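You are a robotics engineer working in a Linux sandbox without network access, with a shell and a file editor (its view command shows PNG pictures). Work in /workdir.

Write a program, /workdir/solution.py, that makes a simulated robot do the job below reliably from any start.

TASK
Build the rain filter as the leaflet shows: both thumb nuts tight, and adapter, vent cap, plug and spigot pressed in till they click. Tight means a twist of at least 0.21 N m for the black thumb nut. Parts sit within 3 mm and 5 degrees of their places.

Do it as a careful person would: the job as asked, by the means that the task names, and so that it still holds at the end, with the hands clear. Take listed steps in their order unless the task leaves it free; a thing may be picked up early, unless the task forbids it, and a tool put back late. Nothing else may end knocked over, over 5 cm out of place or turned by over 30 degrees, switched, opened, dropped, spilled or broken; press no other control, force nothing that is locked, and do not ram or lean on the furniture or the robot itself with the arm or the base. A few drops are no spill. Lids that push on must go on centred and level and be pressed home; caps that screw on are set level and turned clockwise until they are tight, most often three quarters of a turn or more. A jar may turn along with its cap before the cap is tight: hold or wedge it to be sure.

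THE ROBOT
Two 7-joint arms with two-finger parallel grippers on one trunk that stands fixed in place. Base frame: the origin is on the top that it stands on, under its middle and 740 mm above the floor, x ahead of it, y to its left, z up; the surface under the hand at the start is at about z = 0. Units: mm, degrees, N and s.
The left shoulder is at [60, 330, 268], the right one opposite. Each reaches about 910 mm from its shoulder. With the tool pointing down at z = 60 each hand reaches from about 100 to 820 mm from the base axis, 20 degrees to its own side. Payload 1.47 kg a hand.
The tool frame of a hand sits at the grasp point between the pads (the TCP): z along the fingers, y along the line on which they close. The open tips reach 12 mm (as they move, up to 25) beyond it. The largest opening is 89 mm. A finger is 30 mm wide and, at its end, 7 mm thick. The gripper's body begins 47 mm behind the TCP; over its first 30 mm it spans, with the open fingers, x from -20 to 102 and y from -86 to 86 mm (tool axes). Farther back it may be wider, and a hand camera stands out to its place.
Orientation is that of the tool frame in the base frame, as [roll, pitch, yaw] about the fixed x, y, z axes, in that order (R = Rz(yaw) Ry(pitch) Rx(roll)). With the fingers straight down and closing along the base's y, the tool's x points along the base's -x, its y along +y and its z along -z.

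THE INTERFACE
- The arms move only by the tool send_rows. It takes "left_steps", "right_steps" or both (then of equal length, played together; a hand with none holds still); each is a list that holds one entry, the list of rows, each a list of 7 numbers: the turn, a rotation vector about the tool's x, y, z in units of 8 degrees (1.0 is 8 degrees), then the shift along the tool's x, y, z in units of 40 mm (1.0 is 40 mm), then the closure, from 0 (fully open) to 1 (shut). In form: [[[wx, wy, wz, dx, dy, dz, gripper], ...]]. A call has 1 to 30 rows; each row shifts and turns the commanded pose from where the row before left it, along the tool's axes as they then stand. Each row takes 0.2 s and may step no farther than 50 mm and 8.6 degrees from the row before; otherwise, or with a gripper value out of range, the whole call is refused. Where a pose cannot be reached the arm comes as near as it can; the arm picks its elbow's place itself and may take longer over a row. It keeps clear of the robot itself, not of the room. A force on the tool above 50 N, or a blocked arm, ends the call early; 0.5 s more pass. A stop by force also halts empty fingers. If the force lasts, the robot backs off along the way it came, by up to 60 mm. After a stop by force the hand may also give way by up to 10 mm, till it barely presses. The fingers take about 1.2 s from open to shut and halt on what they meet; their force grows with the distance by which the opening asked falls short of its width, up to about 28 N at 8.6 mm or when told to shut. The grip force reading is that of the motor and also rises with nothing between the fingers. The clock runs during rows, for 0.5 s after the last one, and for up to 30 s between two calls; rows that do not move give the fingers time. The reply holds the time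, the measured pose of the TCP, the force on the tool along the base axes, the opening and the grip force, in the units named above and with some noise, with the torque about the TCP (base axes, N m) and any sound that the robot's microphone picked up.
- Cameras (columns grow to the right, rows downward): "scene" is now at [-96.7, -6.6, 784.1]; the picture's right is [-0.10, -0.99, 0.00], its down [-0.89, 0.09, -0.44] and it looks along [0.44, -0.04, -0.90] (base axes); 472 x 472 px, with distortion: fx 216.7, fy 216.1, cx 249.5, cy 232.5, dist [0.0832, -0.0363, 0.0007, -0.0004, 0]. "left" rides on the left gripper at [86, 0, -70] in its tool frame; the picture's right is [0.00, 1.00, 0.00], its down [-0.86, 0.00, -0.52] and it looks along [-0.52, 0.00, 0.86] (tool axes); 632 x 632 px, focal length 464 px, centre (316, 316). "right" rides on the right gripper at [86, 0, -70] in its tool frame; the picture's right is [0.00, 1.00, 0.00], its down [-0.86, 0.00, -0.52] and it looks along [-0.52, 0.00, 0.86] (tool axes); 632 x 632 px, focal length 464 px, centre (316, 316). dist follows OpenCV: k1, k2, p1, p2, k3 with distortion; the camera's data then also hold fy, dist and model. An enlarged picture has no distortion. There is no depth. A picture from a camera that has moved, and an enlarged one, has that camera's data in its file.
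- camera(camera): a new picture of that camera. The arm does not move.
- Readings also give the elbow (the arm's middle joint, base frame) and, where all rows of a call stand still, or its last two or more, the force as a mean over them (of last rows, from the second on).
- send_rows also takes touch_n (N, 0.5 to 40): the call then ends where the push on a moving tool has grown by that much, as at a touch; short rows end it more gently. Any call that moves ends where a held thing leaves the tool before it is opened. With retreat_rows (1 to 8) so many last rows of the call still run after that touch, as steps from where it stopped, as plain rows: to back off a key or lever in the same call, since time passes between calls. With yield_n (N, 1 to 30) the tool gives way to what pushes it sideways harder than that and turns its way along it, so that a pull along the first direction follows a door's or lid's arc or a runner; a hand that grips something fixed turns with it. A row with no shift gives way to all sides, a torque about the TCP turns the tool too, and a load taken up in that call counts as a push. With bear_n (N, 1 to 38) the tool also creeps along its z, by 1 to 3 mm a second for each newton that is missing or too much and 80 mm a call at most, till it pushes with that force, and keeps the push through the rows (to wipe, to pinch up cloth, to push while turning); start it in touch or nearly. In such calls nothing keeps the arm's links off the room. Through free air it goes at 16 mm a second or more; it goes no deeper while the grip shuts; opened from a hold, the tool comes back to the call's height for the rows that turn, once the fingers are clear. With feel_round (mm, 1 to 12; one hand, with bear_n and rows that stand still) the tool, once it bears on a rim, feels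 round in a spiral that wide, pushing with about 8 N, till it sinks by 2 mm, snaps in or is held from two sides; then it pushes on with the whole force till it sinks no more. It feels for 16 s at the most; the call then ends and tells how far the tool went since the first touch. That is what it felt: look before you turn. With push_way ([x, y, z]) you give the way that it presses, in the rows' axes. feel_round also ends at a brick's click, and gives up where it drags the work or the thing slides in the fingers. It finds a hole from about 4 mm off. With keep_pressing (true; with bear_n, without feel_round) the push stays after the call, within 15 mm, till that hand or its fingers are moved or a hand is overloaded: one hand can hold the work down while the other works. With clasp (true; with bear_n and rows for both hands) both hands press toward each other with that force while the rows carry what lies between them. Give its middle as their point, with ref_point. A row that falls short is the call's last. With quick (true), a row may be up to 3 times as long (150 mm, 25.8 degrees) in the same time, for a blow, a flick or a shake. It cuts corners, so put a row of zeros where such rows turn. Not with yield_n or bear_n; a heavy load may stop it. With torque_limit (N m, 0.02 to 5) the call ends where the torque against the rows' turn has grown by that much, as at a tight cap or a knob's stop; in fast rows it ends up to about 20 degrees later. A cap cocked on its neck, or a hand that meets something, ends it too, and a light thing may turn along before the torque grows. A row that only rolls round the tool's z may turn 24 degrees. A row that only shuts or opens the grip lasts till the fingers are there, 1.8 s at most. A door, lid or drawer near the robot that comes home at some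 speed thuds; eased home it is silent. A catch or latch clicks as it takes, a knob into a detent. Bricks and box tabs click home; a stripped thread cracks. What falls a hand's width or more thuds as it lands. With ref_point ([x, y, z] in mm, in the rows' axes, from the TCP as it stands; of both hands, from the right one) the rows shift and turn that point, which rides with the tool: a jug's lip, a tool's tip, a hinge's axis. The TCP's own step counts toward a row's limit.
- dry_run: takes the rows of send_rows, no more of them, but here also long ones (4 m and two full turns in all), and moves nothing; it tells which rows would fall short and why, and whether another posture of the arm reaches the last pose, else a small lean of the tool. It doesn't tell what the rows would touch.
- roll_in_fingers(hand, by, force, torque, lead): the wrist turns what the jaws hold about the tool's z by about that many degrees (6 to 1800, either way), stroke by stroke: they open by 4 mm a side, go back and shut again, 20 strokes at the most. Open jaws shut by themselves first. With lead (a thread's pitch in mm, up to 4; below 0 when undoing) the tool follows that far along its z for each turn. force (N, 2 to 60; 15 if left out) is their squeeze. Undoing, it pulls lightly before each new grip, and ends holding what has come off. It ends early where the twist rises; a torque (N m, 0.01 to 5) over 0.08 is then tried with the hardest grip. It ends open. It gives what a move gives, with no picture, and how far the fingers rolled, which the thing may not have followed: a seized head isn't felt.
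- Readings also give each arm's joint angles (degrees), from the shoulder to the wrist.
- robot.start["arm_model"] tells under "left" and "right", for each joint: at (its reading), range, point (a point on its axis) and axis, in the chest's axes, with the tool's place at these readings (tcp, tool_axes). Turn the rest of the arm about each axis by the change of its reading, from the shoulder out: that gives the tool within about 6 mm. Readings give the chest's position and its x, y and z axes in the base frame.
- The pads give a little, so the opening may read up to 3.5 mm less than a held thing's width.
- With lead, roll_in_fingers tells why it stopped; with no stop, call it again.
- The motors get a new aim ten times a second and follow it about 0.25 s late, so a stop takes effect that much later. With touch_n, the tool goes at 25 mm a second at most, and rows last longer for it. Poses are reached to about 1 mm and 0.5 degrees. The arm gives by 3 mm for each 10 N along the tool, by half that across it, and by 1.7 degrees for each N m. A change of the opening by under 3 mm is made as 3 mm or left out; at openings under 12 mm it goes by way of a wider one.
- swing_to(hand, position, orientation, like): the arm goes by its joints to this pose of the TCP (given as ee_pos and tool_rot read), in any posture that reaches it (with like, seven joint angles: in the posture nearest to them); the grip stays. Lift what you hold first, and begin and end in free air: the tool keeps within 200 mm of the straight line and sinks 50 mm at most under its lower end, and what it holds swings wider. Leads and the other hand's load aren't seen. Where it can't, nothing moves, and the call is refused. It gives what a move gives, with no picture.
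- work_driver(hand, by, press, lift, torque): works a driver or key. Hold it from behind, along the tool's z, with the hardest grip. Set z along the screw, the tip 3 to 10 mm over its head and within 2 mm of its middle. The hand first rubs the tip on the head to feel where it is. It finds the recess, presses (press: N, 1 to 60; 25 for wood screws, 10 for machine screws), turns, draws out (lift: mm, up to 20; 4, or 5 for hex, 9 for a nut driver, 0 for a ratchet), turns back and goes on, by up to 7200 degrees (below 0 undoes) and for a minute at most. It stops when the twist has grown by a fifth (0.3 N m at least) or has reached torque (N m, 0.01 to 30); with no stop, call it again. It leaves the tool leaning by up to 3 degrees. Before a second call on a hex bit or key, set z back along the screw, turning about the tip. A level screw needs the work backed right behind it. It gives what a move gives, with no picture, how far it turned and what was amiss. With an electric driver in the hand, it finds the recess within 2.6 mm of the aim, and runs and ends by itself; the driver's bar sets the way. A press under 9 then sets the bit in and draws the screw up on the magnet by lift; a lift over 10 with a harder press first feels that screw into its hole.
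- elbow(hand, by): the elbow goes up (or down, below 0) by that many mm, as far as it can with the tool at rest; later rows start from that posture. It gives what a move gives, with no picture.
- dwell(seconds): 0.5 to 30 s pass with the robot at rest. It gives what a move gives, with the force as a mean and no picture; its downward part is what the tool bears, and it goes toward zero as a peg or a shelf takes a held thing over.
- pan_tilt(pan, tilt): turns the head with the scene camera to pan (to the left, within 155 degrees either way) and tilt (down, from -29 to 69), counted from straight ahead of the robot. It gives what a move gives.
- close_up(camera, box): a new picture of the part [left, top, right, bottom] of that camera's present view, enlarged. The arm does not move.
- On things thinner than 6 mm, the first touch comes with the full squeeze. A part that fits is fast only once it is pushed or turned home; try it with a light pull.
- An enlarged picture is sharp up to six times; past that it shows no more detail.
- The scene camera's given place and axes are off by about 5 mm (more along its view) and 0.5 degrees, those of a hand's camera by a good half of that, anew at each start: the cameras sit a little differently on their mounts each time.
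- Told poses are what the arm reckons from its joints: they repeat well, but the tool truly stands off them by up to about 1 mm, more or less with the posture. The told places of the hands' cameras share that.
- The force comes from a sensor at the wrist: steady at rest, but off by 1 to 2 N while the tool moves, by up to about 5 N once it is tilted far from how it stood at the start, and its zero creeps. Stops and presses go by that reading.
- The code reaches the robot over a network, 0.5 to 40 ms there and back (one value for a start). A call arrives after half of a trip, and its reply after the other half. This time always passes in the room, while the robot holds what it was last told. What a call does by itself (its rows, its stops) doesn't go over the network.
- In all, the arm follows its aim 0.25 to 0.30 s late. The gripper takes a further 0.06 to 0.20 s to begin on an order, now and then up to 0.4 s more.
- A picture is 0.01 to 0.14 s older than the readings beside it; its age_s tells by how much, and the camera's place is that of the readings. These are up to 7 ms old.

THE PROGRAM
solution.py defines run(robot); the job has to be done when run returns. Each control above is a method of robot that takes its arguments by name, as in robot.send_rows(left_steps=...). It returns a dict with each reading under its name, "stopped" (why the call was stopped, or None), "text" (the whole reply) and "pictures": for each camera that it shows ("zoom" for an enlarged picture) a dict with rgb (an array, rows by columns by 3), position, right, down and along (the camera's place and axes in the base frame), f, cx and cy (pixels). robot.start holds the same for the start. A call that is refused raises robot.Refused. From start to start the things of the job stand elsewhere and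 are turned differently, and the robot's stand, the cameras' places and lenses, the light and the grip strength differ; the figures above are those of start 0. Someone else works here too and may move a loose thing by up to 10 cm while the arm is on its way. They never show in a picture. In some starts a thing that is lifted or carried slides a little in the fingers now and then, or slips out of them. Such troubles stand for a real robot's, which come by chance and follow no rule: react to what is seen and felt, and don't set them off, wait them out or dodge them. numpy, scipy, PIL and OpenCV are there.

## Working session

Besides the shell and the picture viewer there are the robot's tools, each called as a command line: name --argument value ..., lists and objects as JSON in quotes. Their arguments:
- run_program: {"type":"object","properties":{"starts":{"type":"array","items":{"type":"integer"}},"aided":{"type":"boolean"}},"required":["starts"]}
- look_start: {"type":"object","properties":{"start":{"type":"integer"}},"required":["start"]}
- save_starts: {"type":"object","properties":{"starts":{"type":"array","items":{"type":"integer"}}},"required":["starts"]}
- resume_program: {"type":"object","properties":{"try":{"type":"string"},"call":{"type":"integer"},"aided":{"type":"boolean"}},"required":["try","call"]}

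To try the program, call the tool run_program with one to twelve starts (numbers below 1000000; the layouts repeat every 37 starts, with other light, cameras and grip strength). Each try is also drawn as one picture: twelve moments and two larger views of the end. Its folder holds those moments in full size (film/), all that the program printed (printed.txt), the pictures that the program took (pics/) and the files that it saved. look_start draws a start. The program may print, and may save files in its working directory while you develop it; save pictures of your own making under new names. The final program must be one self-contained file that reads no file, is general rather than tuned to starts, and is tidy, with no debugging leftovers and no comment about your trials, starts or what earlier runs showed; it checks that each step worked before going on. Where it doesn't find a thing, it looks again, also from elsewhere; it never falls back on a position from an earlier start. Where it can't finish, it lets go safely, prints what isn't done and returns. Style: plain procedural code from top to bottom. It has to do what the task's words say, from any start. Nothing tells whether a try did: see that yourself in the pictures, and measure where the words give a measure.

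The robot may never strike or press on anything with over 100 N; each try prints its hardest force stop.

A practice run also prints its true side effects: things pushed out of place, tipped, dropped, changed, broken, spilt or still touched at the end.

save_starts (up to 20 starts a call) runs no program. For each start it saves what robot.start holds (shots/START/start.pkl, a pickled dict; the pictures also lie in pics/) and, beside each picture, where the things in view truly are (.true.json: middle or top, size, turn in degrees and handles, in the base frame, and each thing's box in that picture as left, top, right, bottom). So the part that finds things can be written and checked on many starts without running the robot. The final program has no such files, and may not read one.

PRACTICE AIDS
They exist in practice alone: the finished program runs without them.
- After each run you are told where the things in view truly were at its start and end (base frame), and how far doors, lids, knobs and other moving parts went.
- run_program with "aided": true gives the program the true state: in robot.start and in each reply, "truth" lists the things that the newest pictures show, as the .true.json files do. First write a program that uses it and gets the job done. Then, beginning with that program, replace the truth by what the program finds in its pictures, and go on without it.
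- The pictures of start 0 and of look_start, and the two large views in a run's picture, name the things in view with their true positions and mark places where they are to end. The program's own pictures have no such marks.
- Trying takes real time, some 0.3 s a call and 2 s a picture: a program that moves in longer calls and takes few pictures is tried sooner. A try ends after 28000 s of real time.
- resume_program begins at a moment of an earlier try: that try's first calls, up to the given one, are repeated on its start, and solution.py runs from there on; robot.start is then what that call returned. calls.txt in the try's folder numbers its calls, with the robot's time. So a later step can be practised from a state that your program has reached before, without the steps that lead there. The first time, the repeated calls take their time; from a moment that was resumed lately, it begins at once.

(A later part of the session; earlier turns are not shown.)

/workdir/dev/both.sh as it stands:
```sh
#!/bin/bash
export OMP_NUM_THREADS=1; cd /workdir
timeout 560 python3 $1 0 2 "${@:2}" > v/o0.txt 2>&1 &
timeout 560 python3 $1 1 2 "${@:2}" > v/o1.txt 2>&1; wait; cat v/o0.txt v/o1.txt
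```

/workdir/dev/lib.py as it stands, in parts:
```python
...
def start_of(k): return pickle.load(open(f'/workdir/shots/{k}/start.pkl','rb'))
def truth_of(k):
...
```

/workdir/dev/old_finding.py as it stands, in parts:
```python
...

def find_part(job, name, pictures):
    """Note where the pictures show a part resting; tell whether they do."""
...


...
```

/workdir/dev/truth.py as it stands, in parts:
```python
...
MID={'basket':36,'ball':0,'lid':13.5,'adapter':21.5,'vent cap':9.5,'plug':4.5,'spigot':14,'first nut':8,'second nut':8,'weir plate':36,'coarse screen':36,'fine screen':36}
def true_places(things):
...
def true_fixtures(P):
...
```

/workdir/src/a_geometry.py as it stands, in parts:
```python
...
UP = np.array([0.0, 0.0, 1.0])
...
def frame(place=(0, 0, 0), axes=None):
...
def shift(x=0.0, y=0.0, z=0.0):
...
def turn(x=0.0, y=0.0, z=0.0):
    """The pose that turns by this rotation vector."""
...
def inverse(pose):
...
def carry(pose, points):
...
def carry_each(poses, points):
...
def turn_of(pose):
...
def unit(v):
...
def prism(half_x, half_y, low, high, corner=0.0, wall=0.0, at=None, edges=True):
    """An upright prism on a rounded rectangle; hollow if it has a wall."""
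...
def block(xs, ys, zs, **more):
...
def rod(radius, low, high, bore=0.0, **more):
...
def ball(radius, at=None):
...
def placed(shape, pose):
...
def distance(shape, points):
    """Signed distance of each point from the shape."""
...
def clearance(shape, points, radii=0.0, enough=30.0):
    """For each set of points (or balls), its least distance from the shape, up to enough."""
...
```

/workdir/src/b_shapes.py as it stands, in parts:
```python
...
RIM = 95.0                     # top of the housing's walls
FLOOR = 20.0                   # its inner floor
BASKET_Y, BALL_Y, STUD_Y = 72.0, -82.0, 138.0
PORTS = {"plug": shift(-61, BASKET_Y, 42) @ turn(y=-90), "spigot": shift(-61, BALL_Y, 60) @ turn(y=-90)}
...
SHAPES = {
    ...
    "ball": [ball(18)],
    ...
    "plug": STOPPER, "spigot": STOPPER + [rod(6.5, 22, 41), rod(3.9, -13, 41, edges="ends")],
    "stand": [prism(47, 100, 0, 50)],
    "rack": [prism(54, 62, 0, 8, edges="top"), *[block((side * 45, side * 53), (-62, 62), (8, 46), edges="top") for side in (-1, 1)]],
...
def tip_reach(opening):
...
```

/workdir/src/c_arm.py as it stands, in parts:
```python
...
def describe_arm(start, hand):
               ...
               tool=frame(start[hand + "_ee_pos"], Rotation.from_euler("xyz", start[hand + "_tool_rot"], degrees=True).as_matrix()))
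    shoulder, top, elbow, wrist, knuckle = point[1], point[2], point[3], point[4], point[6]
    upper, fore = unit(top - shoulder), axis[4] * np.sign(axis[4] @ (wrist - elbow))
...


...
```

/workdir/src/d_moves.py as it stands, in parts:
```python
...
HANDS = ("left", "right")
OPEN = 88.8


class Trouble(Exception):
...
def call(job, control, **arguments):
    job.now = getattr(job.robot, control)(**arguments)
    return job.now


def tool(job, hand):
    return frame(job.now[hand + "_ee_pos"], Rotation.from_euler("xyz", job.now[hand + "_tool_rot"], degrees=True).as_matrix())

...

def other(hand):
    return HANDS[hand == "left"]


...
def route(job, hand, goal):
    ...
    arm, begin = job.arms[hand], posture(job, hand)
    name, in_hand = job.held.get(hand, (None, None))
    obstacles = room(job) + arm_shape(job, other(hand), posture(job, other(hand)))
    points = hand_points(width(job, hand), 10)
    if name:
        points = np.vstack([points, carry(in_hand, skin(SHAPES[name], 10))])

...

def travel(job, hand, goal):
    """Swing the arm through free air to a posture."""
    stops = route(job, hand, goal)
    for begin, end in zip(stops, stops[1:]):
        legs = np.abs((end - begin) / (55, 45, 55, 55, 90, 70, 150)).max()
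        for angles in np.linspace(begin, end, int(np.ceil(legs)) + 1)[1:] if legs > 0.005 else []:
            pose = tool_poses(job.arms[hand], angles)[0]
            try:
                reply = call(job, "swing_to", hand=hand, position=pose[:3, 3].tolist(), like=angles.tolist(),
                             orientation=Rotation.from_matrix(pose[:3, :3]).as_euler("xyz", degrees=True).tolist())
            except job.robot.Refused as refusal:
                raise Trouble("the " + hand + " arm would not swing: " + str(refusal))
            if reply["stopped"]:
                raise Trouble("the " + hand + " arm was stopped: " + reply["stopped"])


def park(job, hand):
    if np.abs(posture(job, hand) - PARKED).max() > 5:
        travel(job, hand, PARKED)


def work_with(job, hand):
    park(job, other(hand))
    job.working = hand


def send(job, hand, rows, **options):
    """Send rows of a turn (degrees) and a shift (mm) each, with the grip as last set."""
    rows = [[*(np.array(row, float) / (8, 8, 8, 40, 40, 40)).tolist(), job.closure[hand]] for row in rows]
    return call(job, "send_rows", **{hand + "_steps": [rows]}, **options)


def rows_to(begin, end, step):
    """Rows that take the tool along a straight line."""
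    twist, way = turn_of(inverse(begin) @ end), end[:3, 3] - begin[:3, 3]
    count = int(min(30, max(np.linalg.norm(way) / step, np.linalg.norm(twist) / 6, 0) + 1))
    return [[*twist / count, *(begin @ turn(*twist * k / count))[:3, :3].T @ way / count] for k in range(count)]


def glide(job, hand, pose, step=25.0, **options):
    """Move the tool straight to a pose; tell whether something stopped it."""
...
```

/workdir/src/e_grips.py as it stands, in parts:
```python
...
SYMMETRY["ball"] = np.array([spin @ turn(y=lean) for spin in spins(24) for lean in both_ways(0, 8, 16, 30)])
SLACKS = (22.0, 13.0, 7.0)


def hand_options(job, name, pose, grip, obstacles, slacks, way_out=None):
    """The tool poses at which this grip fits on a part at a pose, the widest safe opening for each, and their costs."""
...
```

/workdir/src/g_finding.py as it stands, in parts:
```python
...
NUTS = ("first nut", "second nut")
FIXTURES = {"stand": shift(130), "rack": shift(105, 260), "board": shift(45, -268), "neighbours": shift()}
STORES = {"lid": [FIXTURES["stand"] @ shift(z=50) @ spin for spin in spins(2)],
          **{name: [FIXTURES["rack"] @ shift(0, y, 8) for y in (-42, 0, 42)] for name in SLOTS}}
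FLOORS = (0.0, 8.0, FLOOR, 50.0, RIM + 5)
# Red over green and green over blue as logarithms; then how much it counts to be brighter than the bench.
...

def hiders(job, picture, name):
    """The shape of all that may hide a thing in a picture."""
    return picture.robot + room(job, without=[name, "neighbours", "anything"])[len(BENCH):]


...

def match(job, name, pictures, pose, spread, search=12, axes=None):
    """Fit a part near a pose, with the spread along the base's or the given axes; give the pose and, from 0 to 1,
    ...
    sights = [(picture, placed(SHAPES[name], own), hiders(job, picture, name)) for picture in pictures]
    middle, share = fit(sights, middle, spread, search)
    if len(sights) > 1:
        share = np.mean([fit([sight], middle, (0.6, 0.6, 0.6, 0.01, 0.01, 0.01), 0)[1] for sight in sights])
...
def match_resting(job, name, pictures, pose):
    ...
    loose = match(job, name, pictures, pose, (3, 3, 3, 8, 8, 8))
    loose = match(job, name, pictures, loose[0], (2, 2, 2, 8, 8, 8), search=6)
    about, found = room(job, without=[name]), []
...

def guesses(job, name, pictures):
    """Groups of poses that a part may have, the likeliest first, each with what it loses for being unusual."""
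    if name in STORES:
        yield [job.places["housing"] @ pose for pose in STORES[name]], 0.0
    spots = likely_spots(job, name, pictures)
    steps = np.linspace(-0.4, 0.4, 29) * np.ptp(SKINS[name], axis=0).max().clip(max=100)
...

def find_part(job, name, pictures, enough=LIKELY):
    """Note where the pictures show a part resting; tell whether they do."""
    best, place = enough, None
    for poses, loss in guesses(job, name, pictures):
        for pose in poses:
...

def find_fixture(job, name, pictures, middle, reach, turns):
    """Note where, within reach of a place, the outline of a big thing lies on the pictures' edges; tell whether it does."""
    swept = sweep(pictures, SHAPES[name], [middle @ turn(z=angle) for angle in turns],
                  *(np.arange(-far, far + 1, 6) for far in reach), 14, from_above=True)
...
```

View /workdir/v/a.png

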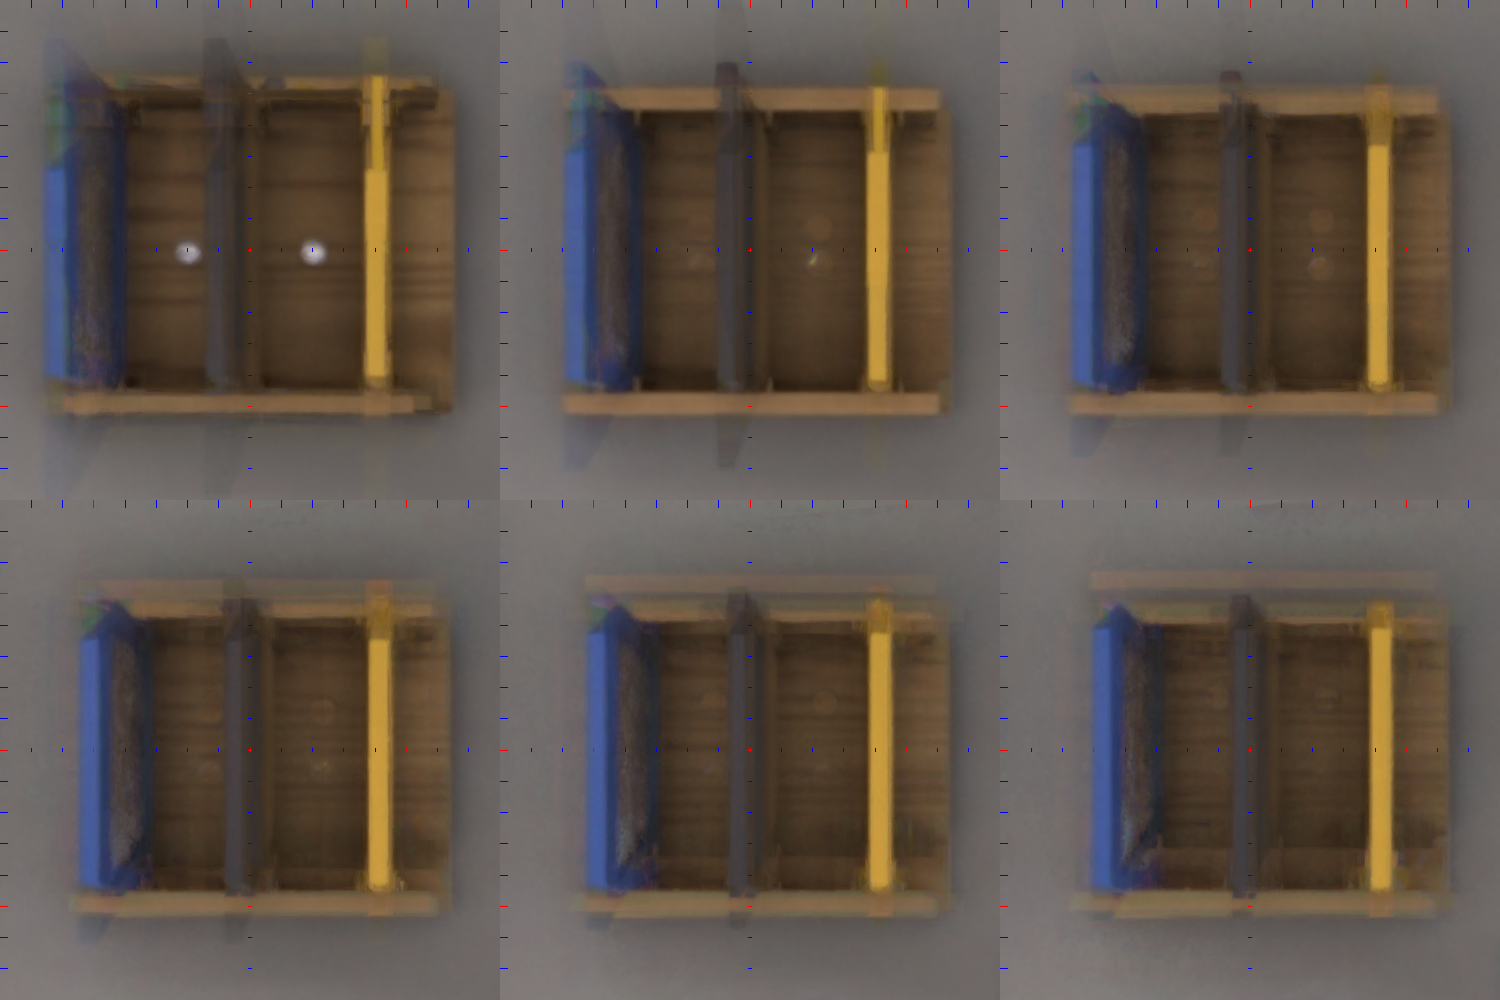

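```bash
cd /workdir; export OMP_NUM_THREADS=1
cat > dev/sub.py <<'E'
def sub(p,*pairs):
    p=p if p.startswith('/') else '/workdir/src/'+p; s=open(p).read()
    for a,b in pairs:
        assert s.count(a)==1,(p,s.count(a),a); s=s.replace(a,b)
    open(p,'w').write(s)
def between(p,a,b,new):
    p=p if p.startswith('/') else '/workdir/src/'+p; s=open(p).read()
    i=s.index(a); j=s.index(b,i) if b else len(s); open(p,'w').write(s[:i]+new+s[j:])
E
python3 - <<'E'
exec(open('/workdir/dev/sub.py').read())
between('b_shapes.py','    "rack":','    "board"','''    "rack": [prism(52, 65, 0, 8, edges="top"), *[block((side * 45, side * 52), (-60, 60), (8, 30), edges="top") for side in (-1, 1)],
             *[rod(3.5, 8, 9, at=shift(y=y), edges="top") for y in (-20, 20)]],
''')
sub('d_moves.py',
('''    job.now = getattr(job.robot, control)(**arguments)
''','''    try:
        job.now = getattr(job.robot, control)(**arguments)
    except job.robot.Refused as refusal:
        raise Trouble(f"{control} was refused: {refusal}")
    job.clicks += "snap" in str(job.now.get("heard"))
'''),
('''def other(hand):''','''def force(job, hand):
    return np.array(job.now.get(hand + "_mean force", job.now[hand + "_force"]), float)


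def other(hand):'''),
('''    name, in_hand = job.held.get(hand, (None, None))
''',''),
('''    if name:
        points = np.vstack([points, carry(in_hand, skin(SHAPES[name], 10))])''','''    if job.held and hand == job.working:
        points = np.vstack([points, carry(job.held.pose, skin(SHAPES[job.held.name], 10))])'''))
between('d_moves.py','def travel',None,'''def travel(job, hand, goal):
    """Swing the arm through free air to a posture."""
    stops, job.way_back = route(job, hand, goal), None
    for begin, end in zip(stops, stops[1:]):
        legs = np.abs((end - begin) / (55, 45, 55, 55, 90, 70, 150)).max()
        for angles in np.linspace(begin, end, int(np.ceil(legs)) + 1)[1:] if legs > 0.005 else []:
            pose = tool_poses(job.arms[hand], angles)[0]
            reply = call(job, "swing_to", hand=hand, position=pose[:3, 3].tolist(), like=angles.tolist(),
                         orientation=Rotation.from_matrix(pose[:3, :3]).as_euler("xyz", degrees=True).tolist())
            if reply["stopped"]:
                raise Trouble(f"the {hand} arm was stopped: {reply['stopped']}")


def park(job, hand):
    if np.abs(posture(job, hand) - PARKED).max() > 5:
        travel(job, hand, PARKED)


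def work_with(job, hand):
    park(job, other(hand))
    job.working = hand


def send(job, rows, **options):
    """Send the working hand rows of a turn (degrees) and a shift (mm), which may end with a new opening (mm);
    tell whether something stopped them."""
    hand, steps = job.working, []
    for row in rows:
        job.openings[hand] = float(np.clip(row[6], 0, OPEN)) if len(row) > 6 else job.openings[hand]
        steps.append([*(np.array(row[:6], float) / (8, 8, 8, 40, 40, 40)).tolist(), 1 - job.openings[hand] / OPEN])
    return bool(call(job, "send_rows", **{hand + "_steps": [steps]}, **options)["stopped"])


def rows_to(begin, end, step):
    """Rows that take the tool along a straight line."""
    twist, way = turn_of(inverse(begin) @ end), end[:3, 3] - begin[:3, 3]
    count = int(min(28, max(np.linalg.norm(way) / step, np.linalg.norm(twist) / 6) + 1))
    return [[*twist / count, *(begin @ turn(*twist * k / count))[:3, :3].T @ way / count] for k in range(count)]


def nudge(job, way):
    """Shift the tool a little along the base's axes, and let it come to rest."""
    return send(job, [[0, 0, 0, *tool(job, job.working)[:3, :3].T @ way], STILL, STILL])


def glide(job, pose, within=2.0):
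    """Move the tool straight through free air to a pose, and correct until it is there."""
    for attempt in range(5):
        left_over = inverse(tool(job, job.working)) @ pose
        off = max(np.linalg.norm(left_over[:3, 3]), np.linalg.norm(turn_of(left_over)))
        if off < (within if attempt < 4 else 2.0):
            return
        if attempt < 4 and send(job, rows_to(tool(job, job.working), pose, 20.0) + [STILL]):
            raise Trouble("the hand was stopped: " + job.now["stopped"])
    raise Trouble("the hand fell short")


def feel_toward(job, pose, touch=5.0):
    """Move the tool slowly toward a pose till it touches something; give how far it stays short."""
    begin = tool(job, job.working)
    send(job, rows_to(begin, pose, 3.0), touch_n=touch)
    return (pose[:3, 3] - tool(job, job.working)[:3, 3]) @ unit(pose[:3, 3] - begin[:3, 3])


def ease(job, unloaded):
    """Give way till the force on the tool is about as it was in free air."""
    for attempt in range(8):
        load = force(job, job.working) - unloaded
        if np.linalg.norm(load) < 3:
            break
        nudge(job, load * 0.25)


def set_grip(job, opening):
    send(job, [[*STILL, opening]])
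''')
sub('d_moves.py',('OPEN = 88.8\n','OPEN = 88.8\nSTILL = [0.0] * 6\n'))

between('e_grips.py','def hand_options',None,'''def hand_options(job, name, pose, grip, obstacles, slacks, way_out):
    """The tool poses at which this grip fits on a part at a pose, the widest safe opening for each, and their costs."""
    poses = pose @ SYMMETRY[name] @ grip.pose
    poses = poses[poses[:, 2, 2] < -0.12]
    if not len(poses):
        return poses, np.zeros(0), np.zeros(0)
    margin, opening = np.full(len(poses), -np.inf), np.zeros(len(poses))
    floor, others = obstacles[:1], obstacles[1:]
    shut = carry_each(poses, hand_points(grip.span, 4))
    fits = np.flatnonzero((clearance(floor, shut, enough=8) > 2) & (clearance(others, shut, enough=8) > 1))
    for slack in slacks if len(fits) else []:
        wide = min(grip.span + slack, OPEN)
        points = hand_points(wide, 4)
        free = clearance(others, carry_each(poses[fits], np.vstack([points, points[::3] - (0, 0, 20), points[::3] - (0, 0, 45)])), enough=8)
        free = np.minimum(free, clearance(others, shut[fits, ::2] + way_out, enough=8))
        free = np.minimum(free, (wide - grip.span) / 2 + 1 if slack else 8)
        better = free > margin[fits] + 0.3
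        margin[fits[better]], opening[fits[better]] = free[better], wide
    poses, opening, margin = (each[margin > 0.7] for each in (poses, opening, margin))
    tilt = np.degrees(np.arccos(np.clip(-poses[:, 2, 2], -1, 1)))
    lines = carry_each(poses, np.linspace((0, 0, 15), (86, 0, -100), 30))
    blind = clearance(others, lines, enough=8) < 2 if len(poses) else 0
    failed = sum(np.abs((poses - failure)[:, :3] * (15, 15, 15, 0.2)).max((1, 2)) < 2 for failure in job.failures)
    return poses, opening, 8 / (margin + 0.5) + (tilt / 35) ** 2 + 5 * blind + 3 * failed


def best_option(job, hand, options, obstacles, way_out):
    """The cheapest of these options that the arm can reach and leave again, backward and along way_out; or None."""
    poses, openings, costs = options
    if not len(poses):
        return None
    obstacles, order = obstacles + arm_shape(job, other(hand), PARKED), np.argsort(costs)[:48]
    angles, arm_costs = reach(job, hand, poses[order], obstacles)
    totals = costs[order] + arm_costs + np.abs(angles[:, 6]) / 200
    for k in np.argsort(totals)[:min(6, np.isfinite(totals).sum())]:
        pose = poses[order[k]]
        backed = follow(job, hand, angles[k], [pose @ shift(z=-back) for back in (HOVER / 2, HOVER)])
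        lifted = follow(job, hand, angles[k], [frame(way_out * part) @ pose for part in (0.5, 1)])
        if backed is None or lifted is None or link_room(job.arms[hand], np.vstack([backed, lifted]), obstacles).min() < 5:
            continue
        passed = np.array([pose, pose @ shift(z=-HOVER), frame(way_out) @ pose, frame(way_out + 50 * UP) @ pose])
        if clearance(obstacles, carry_each(passed, skin(hand_shape(OPEN)[8:], 14)), enough=5).min() > 3:
            return SimpleNamespace(hand=hand, pose=pose, opening=openings[order[k]], cost=totals[k] + (hand != job.working) * 0.4,
                                   angles=angles[k], backed=backed[-1], lifted=lifted[-1])
    return None


def put_options(job, name, goal, grip, obstacles):
    return hand_options(job, name, goal.pose, grip, obstacles, (12.0, 6.0), -goal.way * goal.lead / 2)


def plan_move(job, name, now, goal):
    """The best hand and grip that take a part from where it is to a goal; or None."""
    obstacles, best = room(job, without=[name]), None
    for grip in sorted(GRIPS[name], key=lambda grip: grip.cost):
        if best and best.cost < grip.cost + 3.5:
            break
        takes = hand_options(job, name, now, grip, obstacles, (22.0, 13.0, 7.0), 40 * UP)
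        puts = len(takes[0]) and put_options(job, name, goal, grip, obstacles)
        for hand in HANDS if puts and len(puts[0]) else []:
            take = best_option(job, hand, takes, obstacles, LIFT * UP)
            put = take and best_option(job, hand, puts, obstacles, -goal.way * goal.lead)
            if put and (not best or grip.cost + take.cost + put.cost < best.cost):
                best = SimpleNamespace(grip=grip, take=take, cost=grip.cost + take.cost + put.cost)
    return best


def plan_reach(job, name, pose, grips, slacks, way_out):
    """The best hand and grip for working on a part that stays where it is."""
    obstacles, found = room(job, without=[name]), []
    for grip in grips:
        options = hand_options(job, name, pose, grip, obstacles, slacks, way_out)
        found += [(option.cost + grip.cost, option, grip) for hand in HANDS
                  if (option := best_option(job, hand, options, obstacles, way_out))]
    if not found:
        raise Trouble("no hand reaches it")
    return min(found, key=lambda each: each[0])[1:]
''')
sub('e_grips.py',('SLACKS = (22.0, 13.0, 7.0)\n','HOVER, LIFT = 60.0, 70.0\n'))

between('g_finding.py','FIXTURES =','FLOORS','')
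sub('g_finding.py',
('''    return picture.robot + room(job, without=[name, "neighbours", "anything"])[len(BENCH):]
''','''    held = placed(SHAPES[job.held.name], tool(job, job.working) @ job.held.pose) if job.held and job.held.name != name else []
    return picture.robot + held + room(job, without=[name, "neighbours", "anything"])[len(BENCH):]
'''),
('def match(job, name, pictures, pose, spread, search=12, axes=None):','def match(job, name, pictures, pose, spread, axes=None):'),
('''    middle, share = fit(sights, middle, spread, search)
''','''    scale = max(picture.f / np.linalg.norm(picture.eye[:3, 3] - middle[:3, 3]) for picture in pictures)
    middle, share = fit(sights, middle, spread, int(np.clip(2.5 * max(spread[:3]) * scale, 6, 40)))
'''),('(2, 2, 2, 8, 8, 8), search=6)','(1.5, 1.5, 1.5, 8, 8, 8))'),
('''def guesses(job, name, pictures):''','''def guesses(job, name, pictures, before):'''),
('''    if name in STORES:
        yield [job.places["housing"] @ pose for pose in STORES[name]], 0.0
''','''    if before is not None:
        yield [before], -0.1 * (name in SLOTS)
    if name in SLOTS:
        yield [job.places["rack"] @ shift(0, y, 8) for y in (-42, 0, 42)], -0.1
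'''),
('''def find_part(job, name, pictures, enough=LIKELY):''','''def find_part(job, name, pictures):'''),
('''    best, place = enough, None
    for poses, loss in guesses(job, name, pictures):''','''    best, place = LIKELY, None
    for poses, loss in guesses(job, name, pictures, job.places.pop(name, None)):'''))
E
cat > src/h_looking.py <<'E'


# ---------------------------------------------------------------- looking about

def camera_pose(shot):
    return frame(shot["position"], np.transpose([shot["right"], shot["down"], shot["along"]]))


def snap(job):
    return job.robot.camera(camera=job.working)["pictures"][job.working]


def look(job):
    """A picture by the working hand's camera."""
    hand = job.working
    links = [ball(radius, frame(place)) for side, arm in job.arms.items()
             for link, radius, place in zip(arm["ball_link"], arm["ball_radius"], link_balls(arm, posture(job, side))[0]) if link < 4]
    return picture_from(snap(job), tool(job, hand) @ job.mounts[hand], placed(finger_shape(width(job, hand)), tool(job, hand)) + links)


def calibrate(job):
    """Correct the working camera's place on its hand by where the finger tips show at three openings."""
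    hand, sights = job.working, []
    for opening in (15, 50, OPEN):
        set_grip(job, opening)
        sights.append((picture_from(snap(job), job.mounts[hand], []), pad_shape(width(job, hand)), finger_shape(width(job, hand))[1::4]))
    pose, share = fit(sights, frame(), (3, 3, 4, 0.3, 0.3, 0.3), 36)
    if share > 0.35:
        job.mounts[hand] = inverse(pose) @ job.mounts[hand]
        job.calibrated.add(hand)


def view(job, target, far, hands=HANDS, tilt=0.0, bearing=0.0):
    """Bring a camera to look at a point, from above or tilted toward a bearing if it can; give its picture in a list."""
    wanted = (turn(z=bearing) @ turn(y=tilt))[:3, 2]
    ways = [turn()] + [spin @ turn(y=lean) for lean in (15, 30, 45) for spin in spins(8)]
    aims = np.array([frame(target) @ way @ spin @ turn(x=180) @ shift(z=-far) for way in ways for spin in spins(8)])
    options = []
    for hand in hands:
        poses = aims @ inverse(job.mounts[hand] @ turn(x=10))
        obstacles = room(job) + arm_shape(job, other(hand), PARKED)
        angles, costs = reach(job, hand, poses, obstacles)
        costs += (np.degrees(np.arccos(np.clip(-aims[:, :3, 2] @ wanted, -1, 1))) / 12) ** 2 + (hand != job.working) * 2
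        costs += np.abs((angles - posture(job, hand)) * JOINT_WEIGHT).max(1) / 40
        costs[clearance(obstacles, carry_each(poses, hand_points(OPEN, 10))) < 20] = np.inf
        options += [(costs[k], hand, angles[k]) for k in np.argsort(costs)[:3] if np.isfinite(costs[k])]
    for cost, hand, angles in sorted(options, key=lambda option: option[0]):
        try:
            work_with(job, hand)
            travel(job, hand, angles)
        except Trouble as trouble:
            print("trying another view:", trouble)
            continue
        if hand not in job.calibrated:
            calibrate(job)
        set_grip(job, OPEN)
        return [look(job)]
    return []


def view_bench(job, tilt=0.0, bearing=0.0):
    """Pictures of the bench all round the housing."""
    spots = [(x * way, y, 0) for y, way in ((210, 1), (-50, -1), (-320, 1)) for x in (195, 0, -195)]
    return [picture for spot in spots
            for picture in view(job, carry(job.places["housing"] @ shift(35), spot), 400, tilt=tilt, bearing=bearing)]


def survey(job):
    """Find the housing, what stands round it and the parts."""
    job.places["anything"], pictures = frame(), []
    for ahead in (330, 430, 230):
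        for hand, side in (("right", -1), ("left", 1)):
            for y in (450, 150):
                pictures += view(job, (ahead, side * y, 0), 560, [hand])
        if "housing" in job.places or find_fixture(job, "housing", pictures, shift(290), (120, 600)):
            if all(name in job.places or find_fixture(job, name, pictures, job.places["housing"] @ middle, reach)
                   for name, (middle, reach) in SURROUNDINGS.items()):
                break
    else:
        raise Trouble("the housing and the things round it were not found")
    del job.places["anything"]
    job.places.update(stand=shift(z=-STAND_TOP) @ job.places["lid"], neighbours=job.places["housing"])
    pictures = view_bench(job)
    for name in COLOURS:
        if name != "lid":
            find_part(job, name, pictures)


def search(job, name):
    """Look for a part where it was last, then from all sides of that place, then all over the bench."""
    near = job.last_seen.get(name)
    for tilt, bearing in [(0, 0), (30, 180), (30, 60), (30, -60)] if near is not None else []:
        job.searched = view(job, near * (1, 1, 0), 330, tilt=tilt, bearing=bearing) + (job.searched if tilt else [])
        if len(job.searched) > 1 and find_part(job, name, job.searched):
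            return
    for tilt, bearing in ((0, 0), (30, 90), (30, -90)):
        if find_part(job, name, view_bench(job, tilt, bearing)):
            return
    raise Trouble("it is nowhere to be seen")
E
python3 - <<'E'
exec(open('/workdir/dev/sub.py').read())
sub('g_finding.py',('def find_fixture(job, name, pictures, middle, reach, turns):','def find_fixture(job, name, pictures, middle, reach):'),
 ('for angle in turns]','for angle in range(-20, 21, 4)]'),
 ('FLOORS = (0.0, 8.0, FLOOR, 50.0, RIM + 5)','''# Round which place, seen from the housing, and how far along x and y each big thing is looked for.
SURROUNDINGS = {"lid": (shift(150, 0, STAND_TOP), (60, 100)), "rack": (shift(90, 270), (100, 80)),
                "board": (shift(60, -280), (100, 80)), "leaflet": (shift(260), (100, 200))}
FLOORS = (0.0, 8.0, FLOOR, STAND_TOP, RIM + 5)'''))
sub('b_shapes.py',('BASKET_Y, BALL_Y, STUD_Y =','STAND_TOP = 50.0               # where the lid lies at first\nBASKET_Y, BALL_Y, STUD_Y ='),('prism(47, 100, 0, 50)','prism(47, 100, 0, STAND_TOP)'))
sub('h_looking.py',('''    near = job.last_seen.get(name)
''','''    near, pictures = job.last_seen.get(name), []
'''),('''        job.searched = view(job, near * (1, 1, 0), 330, tilt=tilt, bearing=bearing) + (job.searched if tilt else [])
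        if len(job.searched) > 1 and find_part(job, name, job.searched):''','''        pictures += view(job, near * (1, 1, 0), 330, tilt=tilt, bearing=bearing)
        if len(pictures) > 1 and find_part(job, name, pictures):'''))
E
cat > src/i_steps.py <<'E'


# ---------------------------------------------------------------- taking and placing a part

NUT_PITCH, NUT_TRAVEL = 1.25, 7.5
# In the leaflet's order: what takes the part, its pose there at the first touch, how deep it goes in, from how far it comes.
SEATS = {
    "basket": ("housing", shift(0, BASKET_Y, FLOOR), 14, 85),
    "ball": ("housing", shift(0, BALL_Y, 50.5), 14, 75),
    **{name: ("housing", shift(0, y, FLOOR), RIM - FLOOR, 100) for name, y in SLOTS.items()},
    "lid": ("housing", shift(z=RIM), 20, 45),
    **{name: ("housing", shift(0, side * STUD_Y, RIM + 5 + NUT_TRAVEL), 7, 35) for name, side in zip(NUTS, (1, -1))},
    "adapter": ("lid", shift(0, BASKET_Y, 8.3), 14, 35),
    "vent cap": ("lid", shift(0, BALL_Y, 7.3), 10, 35),
    **{name: ("housing", port @ shift(z=1.8), 12, 25) for name, port in PORTS.items()},
}


def seat_of(job, name):
    anchor, pose, depth, lead = SEATS[name]
    pose = job.places[anchor] @ pose
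    return SimpleNamespace(pose=pose, way=-pose[:3, 2], depth=depth, lead=lead, seat=True)


def change(name, before, after):
    """How far a part's middle has moved between two poses, and by how many degrees it has turned."""
    return (np.linalg.norm(carry(after, MIDDLES[name]) - carry(before, MIDDLES[name])),
            np.linalg.norm(turn_of(inverse(before) @ after)) * (name != "ball"))


def approach(job, option):
    """Bring a hand, opened as far as needed, to where it hovers before a pose."""
    work_with(job, option.hand)
    if width(job, option.hand) > option.opening + 3:
        set_grip(job, option.opening)
    travel(job, option.hand, option.backed)
    job.way_back, job.tried = option.pose @ shift(z=-HOVER), option.pose
    set_grip(job, option.opening)


def withdraw(job):
    """Back the hand straight out of its work."""
    job.way_back = tool(job, job.working) @ shift(z=-HOVER)
    glide(job, job.way_back)


def forget(job, name, place):
    job.places.pop(name, None)
    job.last_seen[name] = place


def check_place(job, name, pictures):
    """Look again at a part that is about to be taken; it has to be about where it was."""
    before = job.places[name]
    if not best_pictures(job, name, pictures, before):
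        return
    if not find_part(job, name, pictures):
        job.misses[name].append(before[:3, 3])
        forget(job, name, before[:3, 3])
        raise Trouble("it is not where it was")
    moved, turned = change(name, before, job.places[name])
    if moved > 5 or turned > 8:
        raise Trouble("it lies otherwise than it seemed to")


def holding(job):
    return abs(width(job, job.working) - job.held.span) < 3.5


def take(job, name, plan):
    """Pick a part up."""
    hand, grip, pictures = plan.take.hand, plan.grip, []
    approach(job, plan.take)
    job.places[name] = plan.take.pose @ inverse(grip.pose)
    for back in (HOVER, 25):
        glide(job, job.places[name] @ grip.pose @ shift(z=-back), 0.7)
        pictures.append(look(job))
        check_place(job, name, pictures)
    aim = job.places[name] @ grip.pose
    glide(job, aim @ shift(z=-25), 0.4)
    if feel_toward(job, aim) > 3.5:
        raise Trouble("the fingers met something on the way to it")
    set_grip(job, grip.span - 9)
    if abs(width(job, hand) - grip.span) > 3.5:
        set_grip(job, plan.take.opening)
        raise Trouble("the fingers did not close on it")
    at = tool(job, hand)
    centred = at @ frame((inverse(at) @ aim)[:3, 3] * (1, 0, 1)) @ inverse(grip.pose)
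    ahead = unit(np.cross(at[:3, 1], UP))
    axes = np.transpose([ahead, at[:3, 1], np.cross(ahead, at[:3, 1])])
    pose, score = match(job, name, [look(job)], centred, (1.5, 0.1, 0.3, 0.1, 1.5, 0.1), axes)
    job.held = SimpleNamespace(name=name, span=grip.span, pose=inverse(at) @ (pose if score > LIKELY else centred))
    forget(job, name, at[:3, 3])
    job.way_back = shift(z=LIFT) @ at
    glide(job, job.way_back)


def check_hold(job, picture):
    """See whether the held part has slid in the fingers, and note where it now sits."""
    held, at = job.held, tool(job, job.working)
    if not holding(job):
        raise Trouble("it has left the fingers")
    before = at @ held.pose
    pose, score = match(job, held.name, [picture], before, (0.15, 0.1, 0.15, 0.1, 0.3, 0.1), at[:3, :3])
    starts = [before]
    if score < SURE:
        pad = at @ shift(z=tip_reach(held.span) - 8)
        starts += [shift(z=-down) @ pad @ turn(y=lean) @ inverse(pad) @ before for down in (0, 4, 8) for lean in (-20, -10, 0, 10, 20)]
    for start in starts:
        slid, slid_score = match(job, held.name, [picture], start, (2, 0.1, 2, 0.1, 5, 0.1), at[:3, :3])
        if slid_score - 0.06 > score:
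            pose, score = slid, slid_score - 0.06
    held.pose = inverse(at) @ pose
    moved, turned = change(held.name, before, pose)
    if moved > 3 or turned > 4:
        raise Trouble("it has slid in the fingers")


def check_housing(job, picture):
    """Correct where the housing stands, with all that is in it, by a close picture; give the correction."""
    names = ["housing", *job.seated]
    near = frame(picture.eye[:3, 3] + picture.eye[:3, 2] * 150)
    shape = [solid for name in names for solid in placed(SHAPES[name], inverse(near) @ job.places[name])]
    pose, share = fit([(picture, shape, hiders(job, picture, *names))], near, (1.2, 1.2, 0.6, 0.1, 0.1, 0.25), 12)
    correction = pose @ inverse(near) if share > 0.25 else frame()
    job.places.update({name: correction @ job.places[name] for name in names})
    return correction


def put(job, goal):
    """Bring the held part to a goal, till it rests there, and let go."""
    held, hand = job.held, job.working
    obstacles = room(job)
    option = best_option(job, hand, put_options(job, held.name, goal, held_grip(job), obstacles), obstacles, -goal.way * goal.lead)
    if not option:
        raise Trouble("this grip does not suit its place")
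    place = option.pose @ held.pose
    travel(job, hand, option.lifted)
    job.way_back, job.tried = frame(-goal.way * goal.lead) @ option.pose, option.pose

    def aim(back):
        return frame(-goal.way * back) @ place @ inverse(held.pose)

    for back in (goal.lead, goal.depth + 5):
        glide(job, aim(back), 0.6)
        picture = look(job)
        check_hold(job, picture)
        if goal.seat:
            place = check_housing(job, picture) @ place
    glide(job, aim(goal.depth + 5), 0.2)
    nudge(job, np.zeros(3))
    unloaded, beyond = force(job, hand), 0 if held.name == "ball" and goal.seat else 4
    short = feel_toward(job, aim(-beyond)) - beyond
    if short > 3.5 and goal.seat and holding(job):
        send(job, [STILL] * 3, bear_n=8, feel_round=3, push_way=(tool(job, hand)[:3, :3].T @ goal.way).tolist())
        short = (aim(0) - tool(job, hand))[:3, 3] @ goal.way
    ease(job, unloaded)
    if not holding(job):
        raise Trouble("it has left the fingers")
    if short > 3.5:
        raise Trouble("it does not go in")
    set_grip(job, option.opening)
    job.held, job.places[held.name] = None, place
    withdraw(job)


def held_grip(job):
    return SimpleNamespace(pose=inverse(job.held.pose), span=job.held.span)


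def free_places(job, name):
    """Goals on the bench, with room round them and not far from the housing, where a part can be set down."""
    spots = carry(job.places["housing"], [(x, y, 0) for x in range(-160, 241, 20) for y in range(-400, 361, 20)])
    spots = spots[distance(room(job, without=[name])[len(BENCH):], spots + 10 * UP) > np.ptp(SKINS[name], axis=0).max() / 2 + 35]
    chosen = []
    for spot in sorted(spots, key=lambda spot: np.linalg.norm(spot - (330, 0, 0))):
        if all(np.linalg.norm(spot - earlier) > 90 for earlier in chosen):
            chosen.append(spot)
    return [SimpleNamespace(pose=frame(spot) @ rest, way=-UP, depth=10, lead=40, seat=False)
            for rests in RESTS[name] for spot in chosen[:4] for rest in rests[::max(len(rests) // 3, 1)]]


def fetch(job, name):
    """Take a part in a grip that suits its seat; where none does, first move it to a better place."""
    if name not in job.places:
        search(job, name)
    plan = plan_move(job, name, job.places[name], seat_of(job, name))
    if plan:
        return take(job, name, plan)
    for goal in free_places(job, name):
        plan = plan_move(job, name, goal.pose, seat_of(job, name)) and plan_move(job, name, job.places[name], goal)
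        if plan:
            take(job, name, plan)
            put(job, goal)
            return fetch(job, name)
    raise Trouble("no hand can take it")


def set_down(job):
    """Put the held part on a free place of the bench."""
    obstacles = room(job)
    for goal in free_places(job, job.held.name):
        if best_option(job, job.working, put_options(job, job.held.name, goal, held_grip(job), obstacles), obstacles, -goal.way * goal.lead):
            return put(job, goal)
    raise Trouble("there is no place to set it down")


def check_seat(job, name, deeper=0.0):
    """See that a part sits in its seat, so much deeper than at the first touch."""
    picture = look(job)
    check_housing(job, picture)
    seat = min(seat_of(job, name).pose @ shift(z=-deeper) @ SYMMETRY[name], key=lambda pose: change(name, pose, job.places[name])[1])
    pose, score = match(job, name, [picture], seat, (1, 1, 1, 1, 1, 1))
    moved, turned = change(name, seat, pose)
    job.score = score, moved, turned
    if score < 0.2 or moved > 3 or turned > 5:
        raise Trouble("it does not sit in its place")
    job.places[name] = pose if name == "lid" else seat


# ---------------------------------------------------------------- pressing and screwing

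def presses_at(height, opening, leans, spin=0.0, upright=0.0):
    """Ways to set the finger tips, or their leading edges, 5 mm off a part's face at this height."""
    return [SimpleNamespace(span=opening, cost=abs(abs(lean) - upright) / 10,
                            pose=shift(z=height + 5) @ turn(z=spin) @ turn(x=180) @ turn(y=lean) @ shift(14.5 * np.sign(lean), 0, -tip_reach(opening)))
            for lean in leans]


PRESSES = {"adapter": presses_at(43, 48, both_ways(0, 15, 30)) + presses_at(43, 71, both_ways(0, 15, 30), 90),
           "vent cap": presses_at(18.6, 0, both_ways(0, 20, 40)),
           "plug": presses_at(22, 0, both_ways(40, 55, 70, 82), upright=70),
           "spigot": presses_at(22, 16, both_ways(55, 70, 82), upright=70)}
HARDEST_PUSH = 47.0


def press(job, name):
    """Press a part home with the finger tips, till it clicks."""
    way = seat_of(job, name).way
    option, grip = plan_reach(job, name, job.places[name], PRESSES[name], (0.0,), -3 * way)
    job.places[name] = option.pose @ inverse(grip.pose)
    approach(job, option)
    glide(job, job.places[name] @ grip.pose @ shift(z=-25), 0.7)
    check_housing(job, look(job))
    ready = job.places[name] @ grip.pose
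    glide(job, ready @ shift(z=-25), 0.3)
    if feel_toward(job, ready) > 2:
        raise Trouble("the fingers met something on the way to it")
    nudge(job, np.zeros(3))
    unloaded, clicks = force(job, option.hand), job.clicks
    feel_toward(job, frame(way * 9) @ ready)
    for stroke in range(25):
        load = force(job, option.hand) - unloaded
        push = -load @ way
        if job.clicks > clicks or push > HARDEST_PUSH or (tool(job, option.hand) - ready)[:3, 3] @ way > 16:
            break
        if nudge(job, way * np.clip((HARDEST_PUSH + 1 - push) / 4, 0.6, 2.5) + (load + push * way) * 0.2):
            break
    ease(job, unloaded)
    glide(job, ready)
    withdraw(job)
    if job.clicks == clicks:
        raise Trouble("it did not click")


NUT_GRIP, NUT_FREE, TIGHT = 20.0, 38.0, 0.26


def roll_rows(angle, down=0.0, step=23.9):
    count = int(abs(angle) / step) + 1
    return [[0, 0, angle / count, 0, 0, down / count]] * count


def roll_range(job, option):
    """The widest range of clockwise wrist angles through which the hand can roll freely at an option."""
    arm, rolls = job.arms[option.hand], np.arange(-120, 121, 10)
    angles = np.c_[np.tile(option.angles[:6], (len(rolls), 1)), rolls * arm["clockwise"]]
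    obstacles = room(job, without=NUTS) + arm_shape(job, other(option.hand), PARKED)
    free = (link_room(arm, angles, obstacles) > 5) & (clearance(obstacles, carry_each(tool_poses(arm, angles), skin(hand_shape(OPEN)[8:], 14))) > 5)
    runs = ndimage.label(free)[0]
    if not free.any():
        raise Trouble("the hand has no room to turn it")
    widest = rolls[runs == np.bincount(runs[free]).argmax()]
    return widest[0], widest[-1]


def screw(job, name):
    """Run a thumb nut down its stud, stroke by stroke, and tighten it."""
    option, grip = plan_reach(job, name, job.places[name], grips_at((0, 0, 10), 29.4, (0,), (4,)), (NUT_FREE - 29.4,), 10 * UP)
    hand, (first, last) = option.hand, roll_range(job, option)
    job.places[name] = option.pose @ inverse(grip.pose)
    approach(job, option)
    glide(job, job.places[name] @ grip.pose @ shift(z=-25), 0.7)
    check_housing(job, look(job))
    glide(job, job.places[name] @ grip.pose @ shift(z=-25), 0.2)
    if feel_toward(job, job.places[name] @ grip.pose) > 2:
        raise Trouble("the fingers met something on the way to it")
    lowest = (seat_of(job, name).pose @ shift(z=-NUT_TRAVEL) @ grip.pose)[2, 3]

    def wrist():
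        return posture(job, hand)[6] * job.arms[hand]["clockwise"]

    def regrip(opening):
        if send(job, [[*STILL, NUT_FREE]] + roll_rows(first - wrist()) + [STILL, [*STILL, opening]]):
            raise Trouble("the hand was stopped: " + job.now["stopped"])

    turned = 0.0
    while turned < 360 * (NUT_TRAVEL / NUT_PITCH + 3):
        regrip(NUT_GRIP)
        begin = wrist()
        down = min((last - begin) / 360 * NUT_PITCH, max(tool(job, hand)[2, 3] - lowest, 0))
        stopped = send(job, [[0, 0, 0, 0, 0, 0.8]] + roll_rows(last - begin, down), torque_limit=0.15)
        turned += wrist() - begin
        if stopped and turned > 360 * (NUT_TRAVEL / NUT_PITCH - 1.5):
            break
        send(job, [[0, 0, 0, 0, 0, -0.8, NUT_FREE]])
    firm = 0
    for attempt in range(4):
        regrip(0)
        twists = []
        while wrist() < last - 12 and sum(twist > TIGHT for twist in twists) < 4 and len(twists) < 14:
            send(job, roll_rows(8, step=3))
            twists.append(job.now[hand + "_ft_torque"][2])
        firm += max(twists, default=0) > TIGHT
        if firm == 2:
            break
    set_grip(job, NUT_FREE)
    withdraw(job)
    job.places[name] = job.places[name] @ shift(z=lowest - (job.places[name] @ grip.pose)[2, 3])
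    if not firm:
        raise Trouble("it did not get tight")


# ---------------------------------------------------------------- the job

def recover(job):
    """After trouble, note a part that has left the fingers and bring the hand back to free air."""
    hand = job.working
    job.failures += [job.tried] if job.tried is not None else []
    job.tried = None
    if job.held and not holding(job):
        forget(job, job.held.name, tool(job, hand)[:3, 3])
        job.held = None
    try:
        if job.way_back is not None:
            glide(job, job.way_back)
    except Trouble as trouble:
        print("backing off:", trouble)


def mount(job, name):
    """Put one part in its place and make it fast, trying again after trouble."""
    for attempt in range(10):
        try:
            if name not in job.seated:
                if job.held and attempt % 3 == 0:
                    set_down(job)
                if not job.held:
                    fetch(job, name)
                clicks = job.clicks
                put(job, seat_of(job, name))
                check_seat(job, name, 12.5 if name == "ball" else 0.0)
                job.seated.append(name)
            if name in PRESSES and job.clicks == clicks:
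                press(job, name)
                check_seat(job, name, 1.5)
            if name in NUTS:
                screw(job, name)
                check_seat(job, name, NUT_TRAVEL)
            return
        except Trouble as trouble:
            print(f"{name}: {trouble}")
            recover(job)
    raise Trouble(f"the {name} could not be fitted")


def let_go(job):
    """End with empty hands, clear of the filter."""
    try:
        if job.held:
            set_down(job)
        for hand in (job.working, other(job.working)):
            park(job, hand)
    except Trouble as trouble:
        print("clearing the hands:", trouble)


def run(robot):
    start = robot.start
    job = SimpleNamespace(robot=robot, now=start, arms={hand: describe_arm(start, hand) for hand in HANDS}, working="right",
                          openings=dict.fromkeys(HANDS, OPEN), mounts={}, calibrated=set(), places={}, held=None, seated=[],
                          clicks=0, way_back=None, tried=None, failures=[], last_seen={}, misses={name: [] for name in SEATS})
    for hand in HANDS:
        job.mounts[hand] = inverse(tool(job, hand)) @ camera_pose(start["pictures"][hand])
    to_do = list(SEATS)
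    try:
        survey(job)
        while to_do:
            mount(job, to_do[0])
            to_do.pop(0)
    except Trouble as trouble:
        print("giving up:", trouble)
    let_go(job)
    print("not done: " + ", ".join(to_do) if to_do else "the rain filter is built")
E
python3 - <<'E'
exec(open('/workdir/dev/sub.py').read())
sub('g_finding.py',('def hiders(job, picture, name):\n    """The shape of all that may hide a thing in a picture."""','def hiders(job, picture, *names):\n    """The shape of all else that may hide these things in a picture."""'),
 ('job.held.name != name else','job.held.name not in names else'),('without=[name, "neighbours", "anything"]','without=[*names, "neighbours", "anything"]'))
sub('c_arm.py',('    shoulder, top, elbow','    arm["clockwise"] = np.sign(axis[6] @ arm["tool"][:3, 2])\n    shoulder, top, elbow'))
E
cat > dev/plan_all.py <<'E'
exec(open('/workdir/dev/lib.py').read())
ks=list(range(37))[int(sys.argv[1])::int(sys.argv[2])] if len(sys.argv)==3 else list(map(int,sys.argv[3:]))[int(sys.argv[1])::int(sys.argv[2])]
for k in ks:
    st=start_of(k); P=true_places(truth_of(k)); P.update(true_fixtures(P))
    for n in('plug','spigot'):
        if n in P and P[n][0,2]>0: P[n]=P[n]@shift(z=2*MID[n])@turn(x=180)
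    job=SimpleNamespace(now=st,arms={h:describe_arm(st,h) for h in HANDS},places=P,held=None,working='right',failures=[])
    out=[];t=time.time()
    for n in SEATS:
        g=seat_of(job,n)
        if n not in P: out.append(n[:4]+':?')
        else:
            p=plan_move(job,n,P[n],g)
            if p: job.working=p.take.hand; out+=[f'{n[:4]}:{p.take.hand[0]}{p.grip.lean}/{p.cost:.0f}']*(p.cost>9 or (p.grip.lean!=0 and n not in PORTS))
            else:
                ok=any(plan_move(job,n,s.pose,g) and plan_move(job,n,P[n],s) for s in free_places(job,n)[:4])
                out.append(f'{n[:4]}:{"staged" if ok else "NONE"}{P[n][:3,3].round().astype(int).tolist()}')
        P[n]=g.pose
        try:
            if n in PRESSES: o,gr=plan_reach(job,n,P[n],PRESSES[n],(0.,),-3*g.way); out+=[f'[press {n[:4]} {o.hand[0]}{gr.cost:.1f}/{o.cost:.0f}]']*(o.cost+gr.cost>5)
            if n in NUTS: o,gr=plan_reach(job,n,P[n],grips_at((0,0,10),29.4,(0,),(4,)),(8.6,),10*UP); r=roll_range(job,o); out+=[f'[screw {o.hand[0]}{o.cost:.0f} {r[0]}..{r[1]}]']*int(o.cost>5 or r[1]-r[0]<240)
        except Trouble as e: out.append(f'[{n} {e}!!]')
    print(k,int(P['housing'][1,3]),f'{time.time()-t:.0f}s',' '.join(out),flush=True)
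E
sed -i 's/\]\*(p.cost>9 or (p.grip.lean!=0 and n not in PORTS))/]*int(p.cost>9 or (p.grip.lean!=0 and n not in PORTS))/; s/\]\*(o.cost+gr.cost>5)/]*int(o.cost+gr.cost>5)/' dev/plan_all.py; dev/both.sh dev/plan_all.py
```

```text
0 -60 10s ball:NONE[392, -268, 26] seco:l-12/6 adap:r-25/10
2 -160 6s ball:NONE[453, -347, 18] plug:? spig:?
4 40 7s ball:NONE[186, -332, 18]
6 -160 6s ball:NONE[438, -359, 18] vent:? plug:? spig:?
8 40 10s bask:r-12/7 ball:NONE[451, -276, 18] vent:l-12/5
10 -60 11s ball:NONE[171, -225, 18] seco:? spig:NONE[249, -339, 21]
12 -10 8s ball:NONE[283, -190, 18] plug:staged[315, -282, 21]
14 -60 9s ball:NONE[459, -246, 18] vent:l-12/6
16 440 19s ball:NONE[476, 376, 18] weir:l-12/4 coar:l-12/4 fine:l-12/4 spig:l90/12 [press spig l1.2/6]
18 -60 7s ball:NONE[209, -238, 18] vent:? spig:?
20 -160 14s ball:NONE[384, -547, 18] vent:r-12/6 plug:NONE[248, -392, 25] spig:r90/10
22 40 8s ball:NONE[244, -339, 18]
24 -160 10s ball:NONE[466, -237, 18] plug:?
26 40 8s ball:NONE[445, -109, 18] firs:l-12/5 seco:l-12/4
28 -60 8s ball:NONE[225, -457, 18] plug:staged[252, -317, 21]
30 -60 11s ball:NONE[141, -210, 18] plug:staged[260, -314, 21] spig:r100/9
32 40 7s ball:NONE[469, 112, 18] adap:r-25/11
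34 440 12s bask:? ball:NONE[478, 446, 18] weir:l-12/5 coar:l-12/4 fine:l-12/4 firs:l-12/6 adap:? vent:r-12/5 spig:l90/10 [press spig l1.2/6]
36 -110 11s ball:NONE[255, -293, 19] spig:r90/9
1 -60 11s ball:NONE[155, -102, 18] adap:r12/4 plug:NONE[258, -334, 21] spig:r100/9
3 -60 13s ball:NONE[403, -346, 26] adap:l-12/6 vent:r-25/10 spig:r100/10
5 -60 8s ball:NONE[177, -227, 18] spig:r100/10
7 -160 11s ball:NONE[455, -367, 18] adap:r-12/7 plug:NONE[267, -441, 21]
9 40 7s ball:NONE[170, 50, 18]
11 140 10s ball:NONE[442, -149, 18]
13 40 19s ball:NONE[490, -23, 18] vent:NONE[185, -279, 0]
15 40 9s ball:NONE[145, -140, 18] adap:l-25/7
17 -60 11s ball:NONE[172, -204, 18] adap:r-12/8
19 140 10s ball:NONE[459, 181, 18] adap:l-25/8
21 -110 10s ball:NONE[482, -373, 18] vent:l12/5 plug:?
23 -60 8s ball:NONE[147, -181, 18]
25 -360 10s ball:NONE[339, -734, 18] weir:r-12/6 coar:r-12/4 fine:r-12/4 [press plug r1.2/5]
27 140 11s ball:NONE[463, -176, 18] adap:? vent:NONE[232, -44, 12]
29 40 7s ball:NONE[290, -331, 18] firs:l12/5
31 40 9s ball:NONE[150, -84, 18]
33 -360 15s ball:NONE[411, -743, 18] weir:r-12/6 coar:r-12/4 fine:r-12/4 plug:NONE[274, -637, 21] [press plug r1.2/5]
35 -160 7s ball:NONE[299, -317, 18] spig:?
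```

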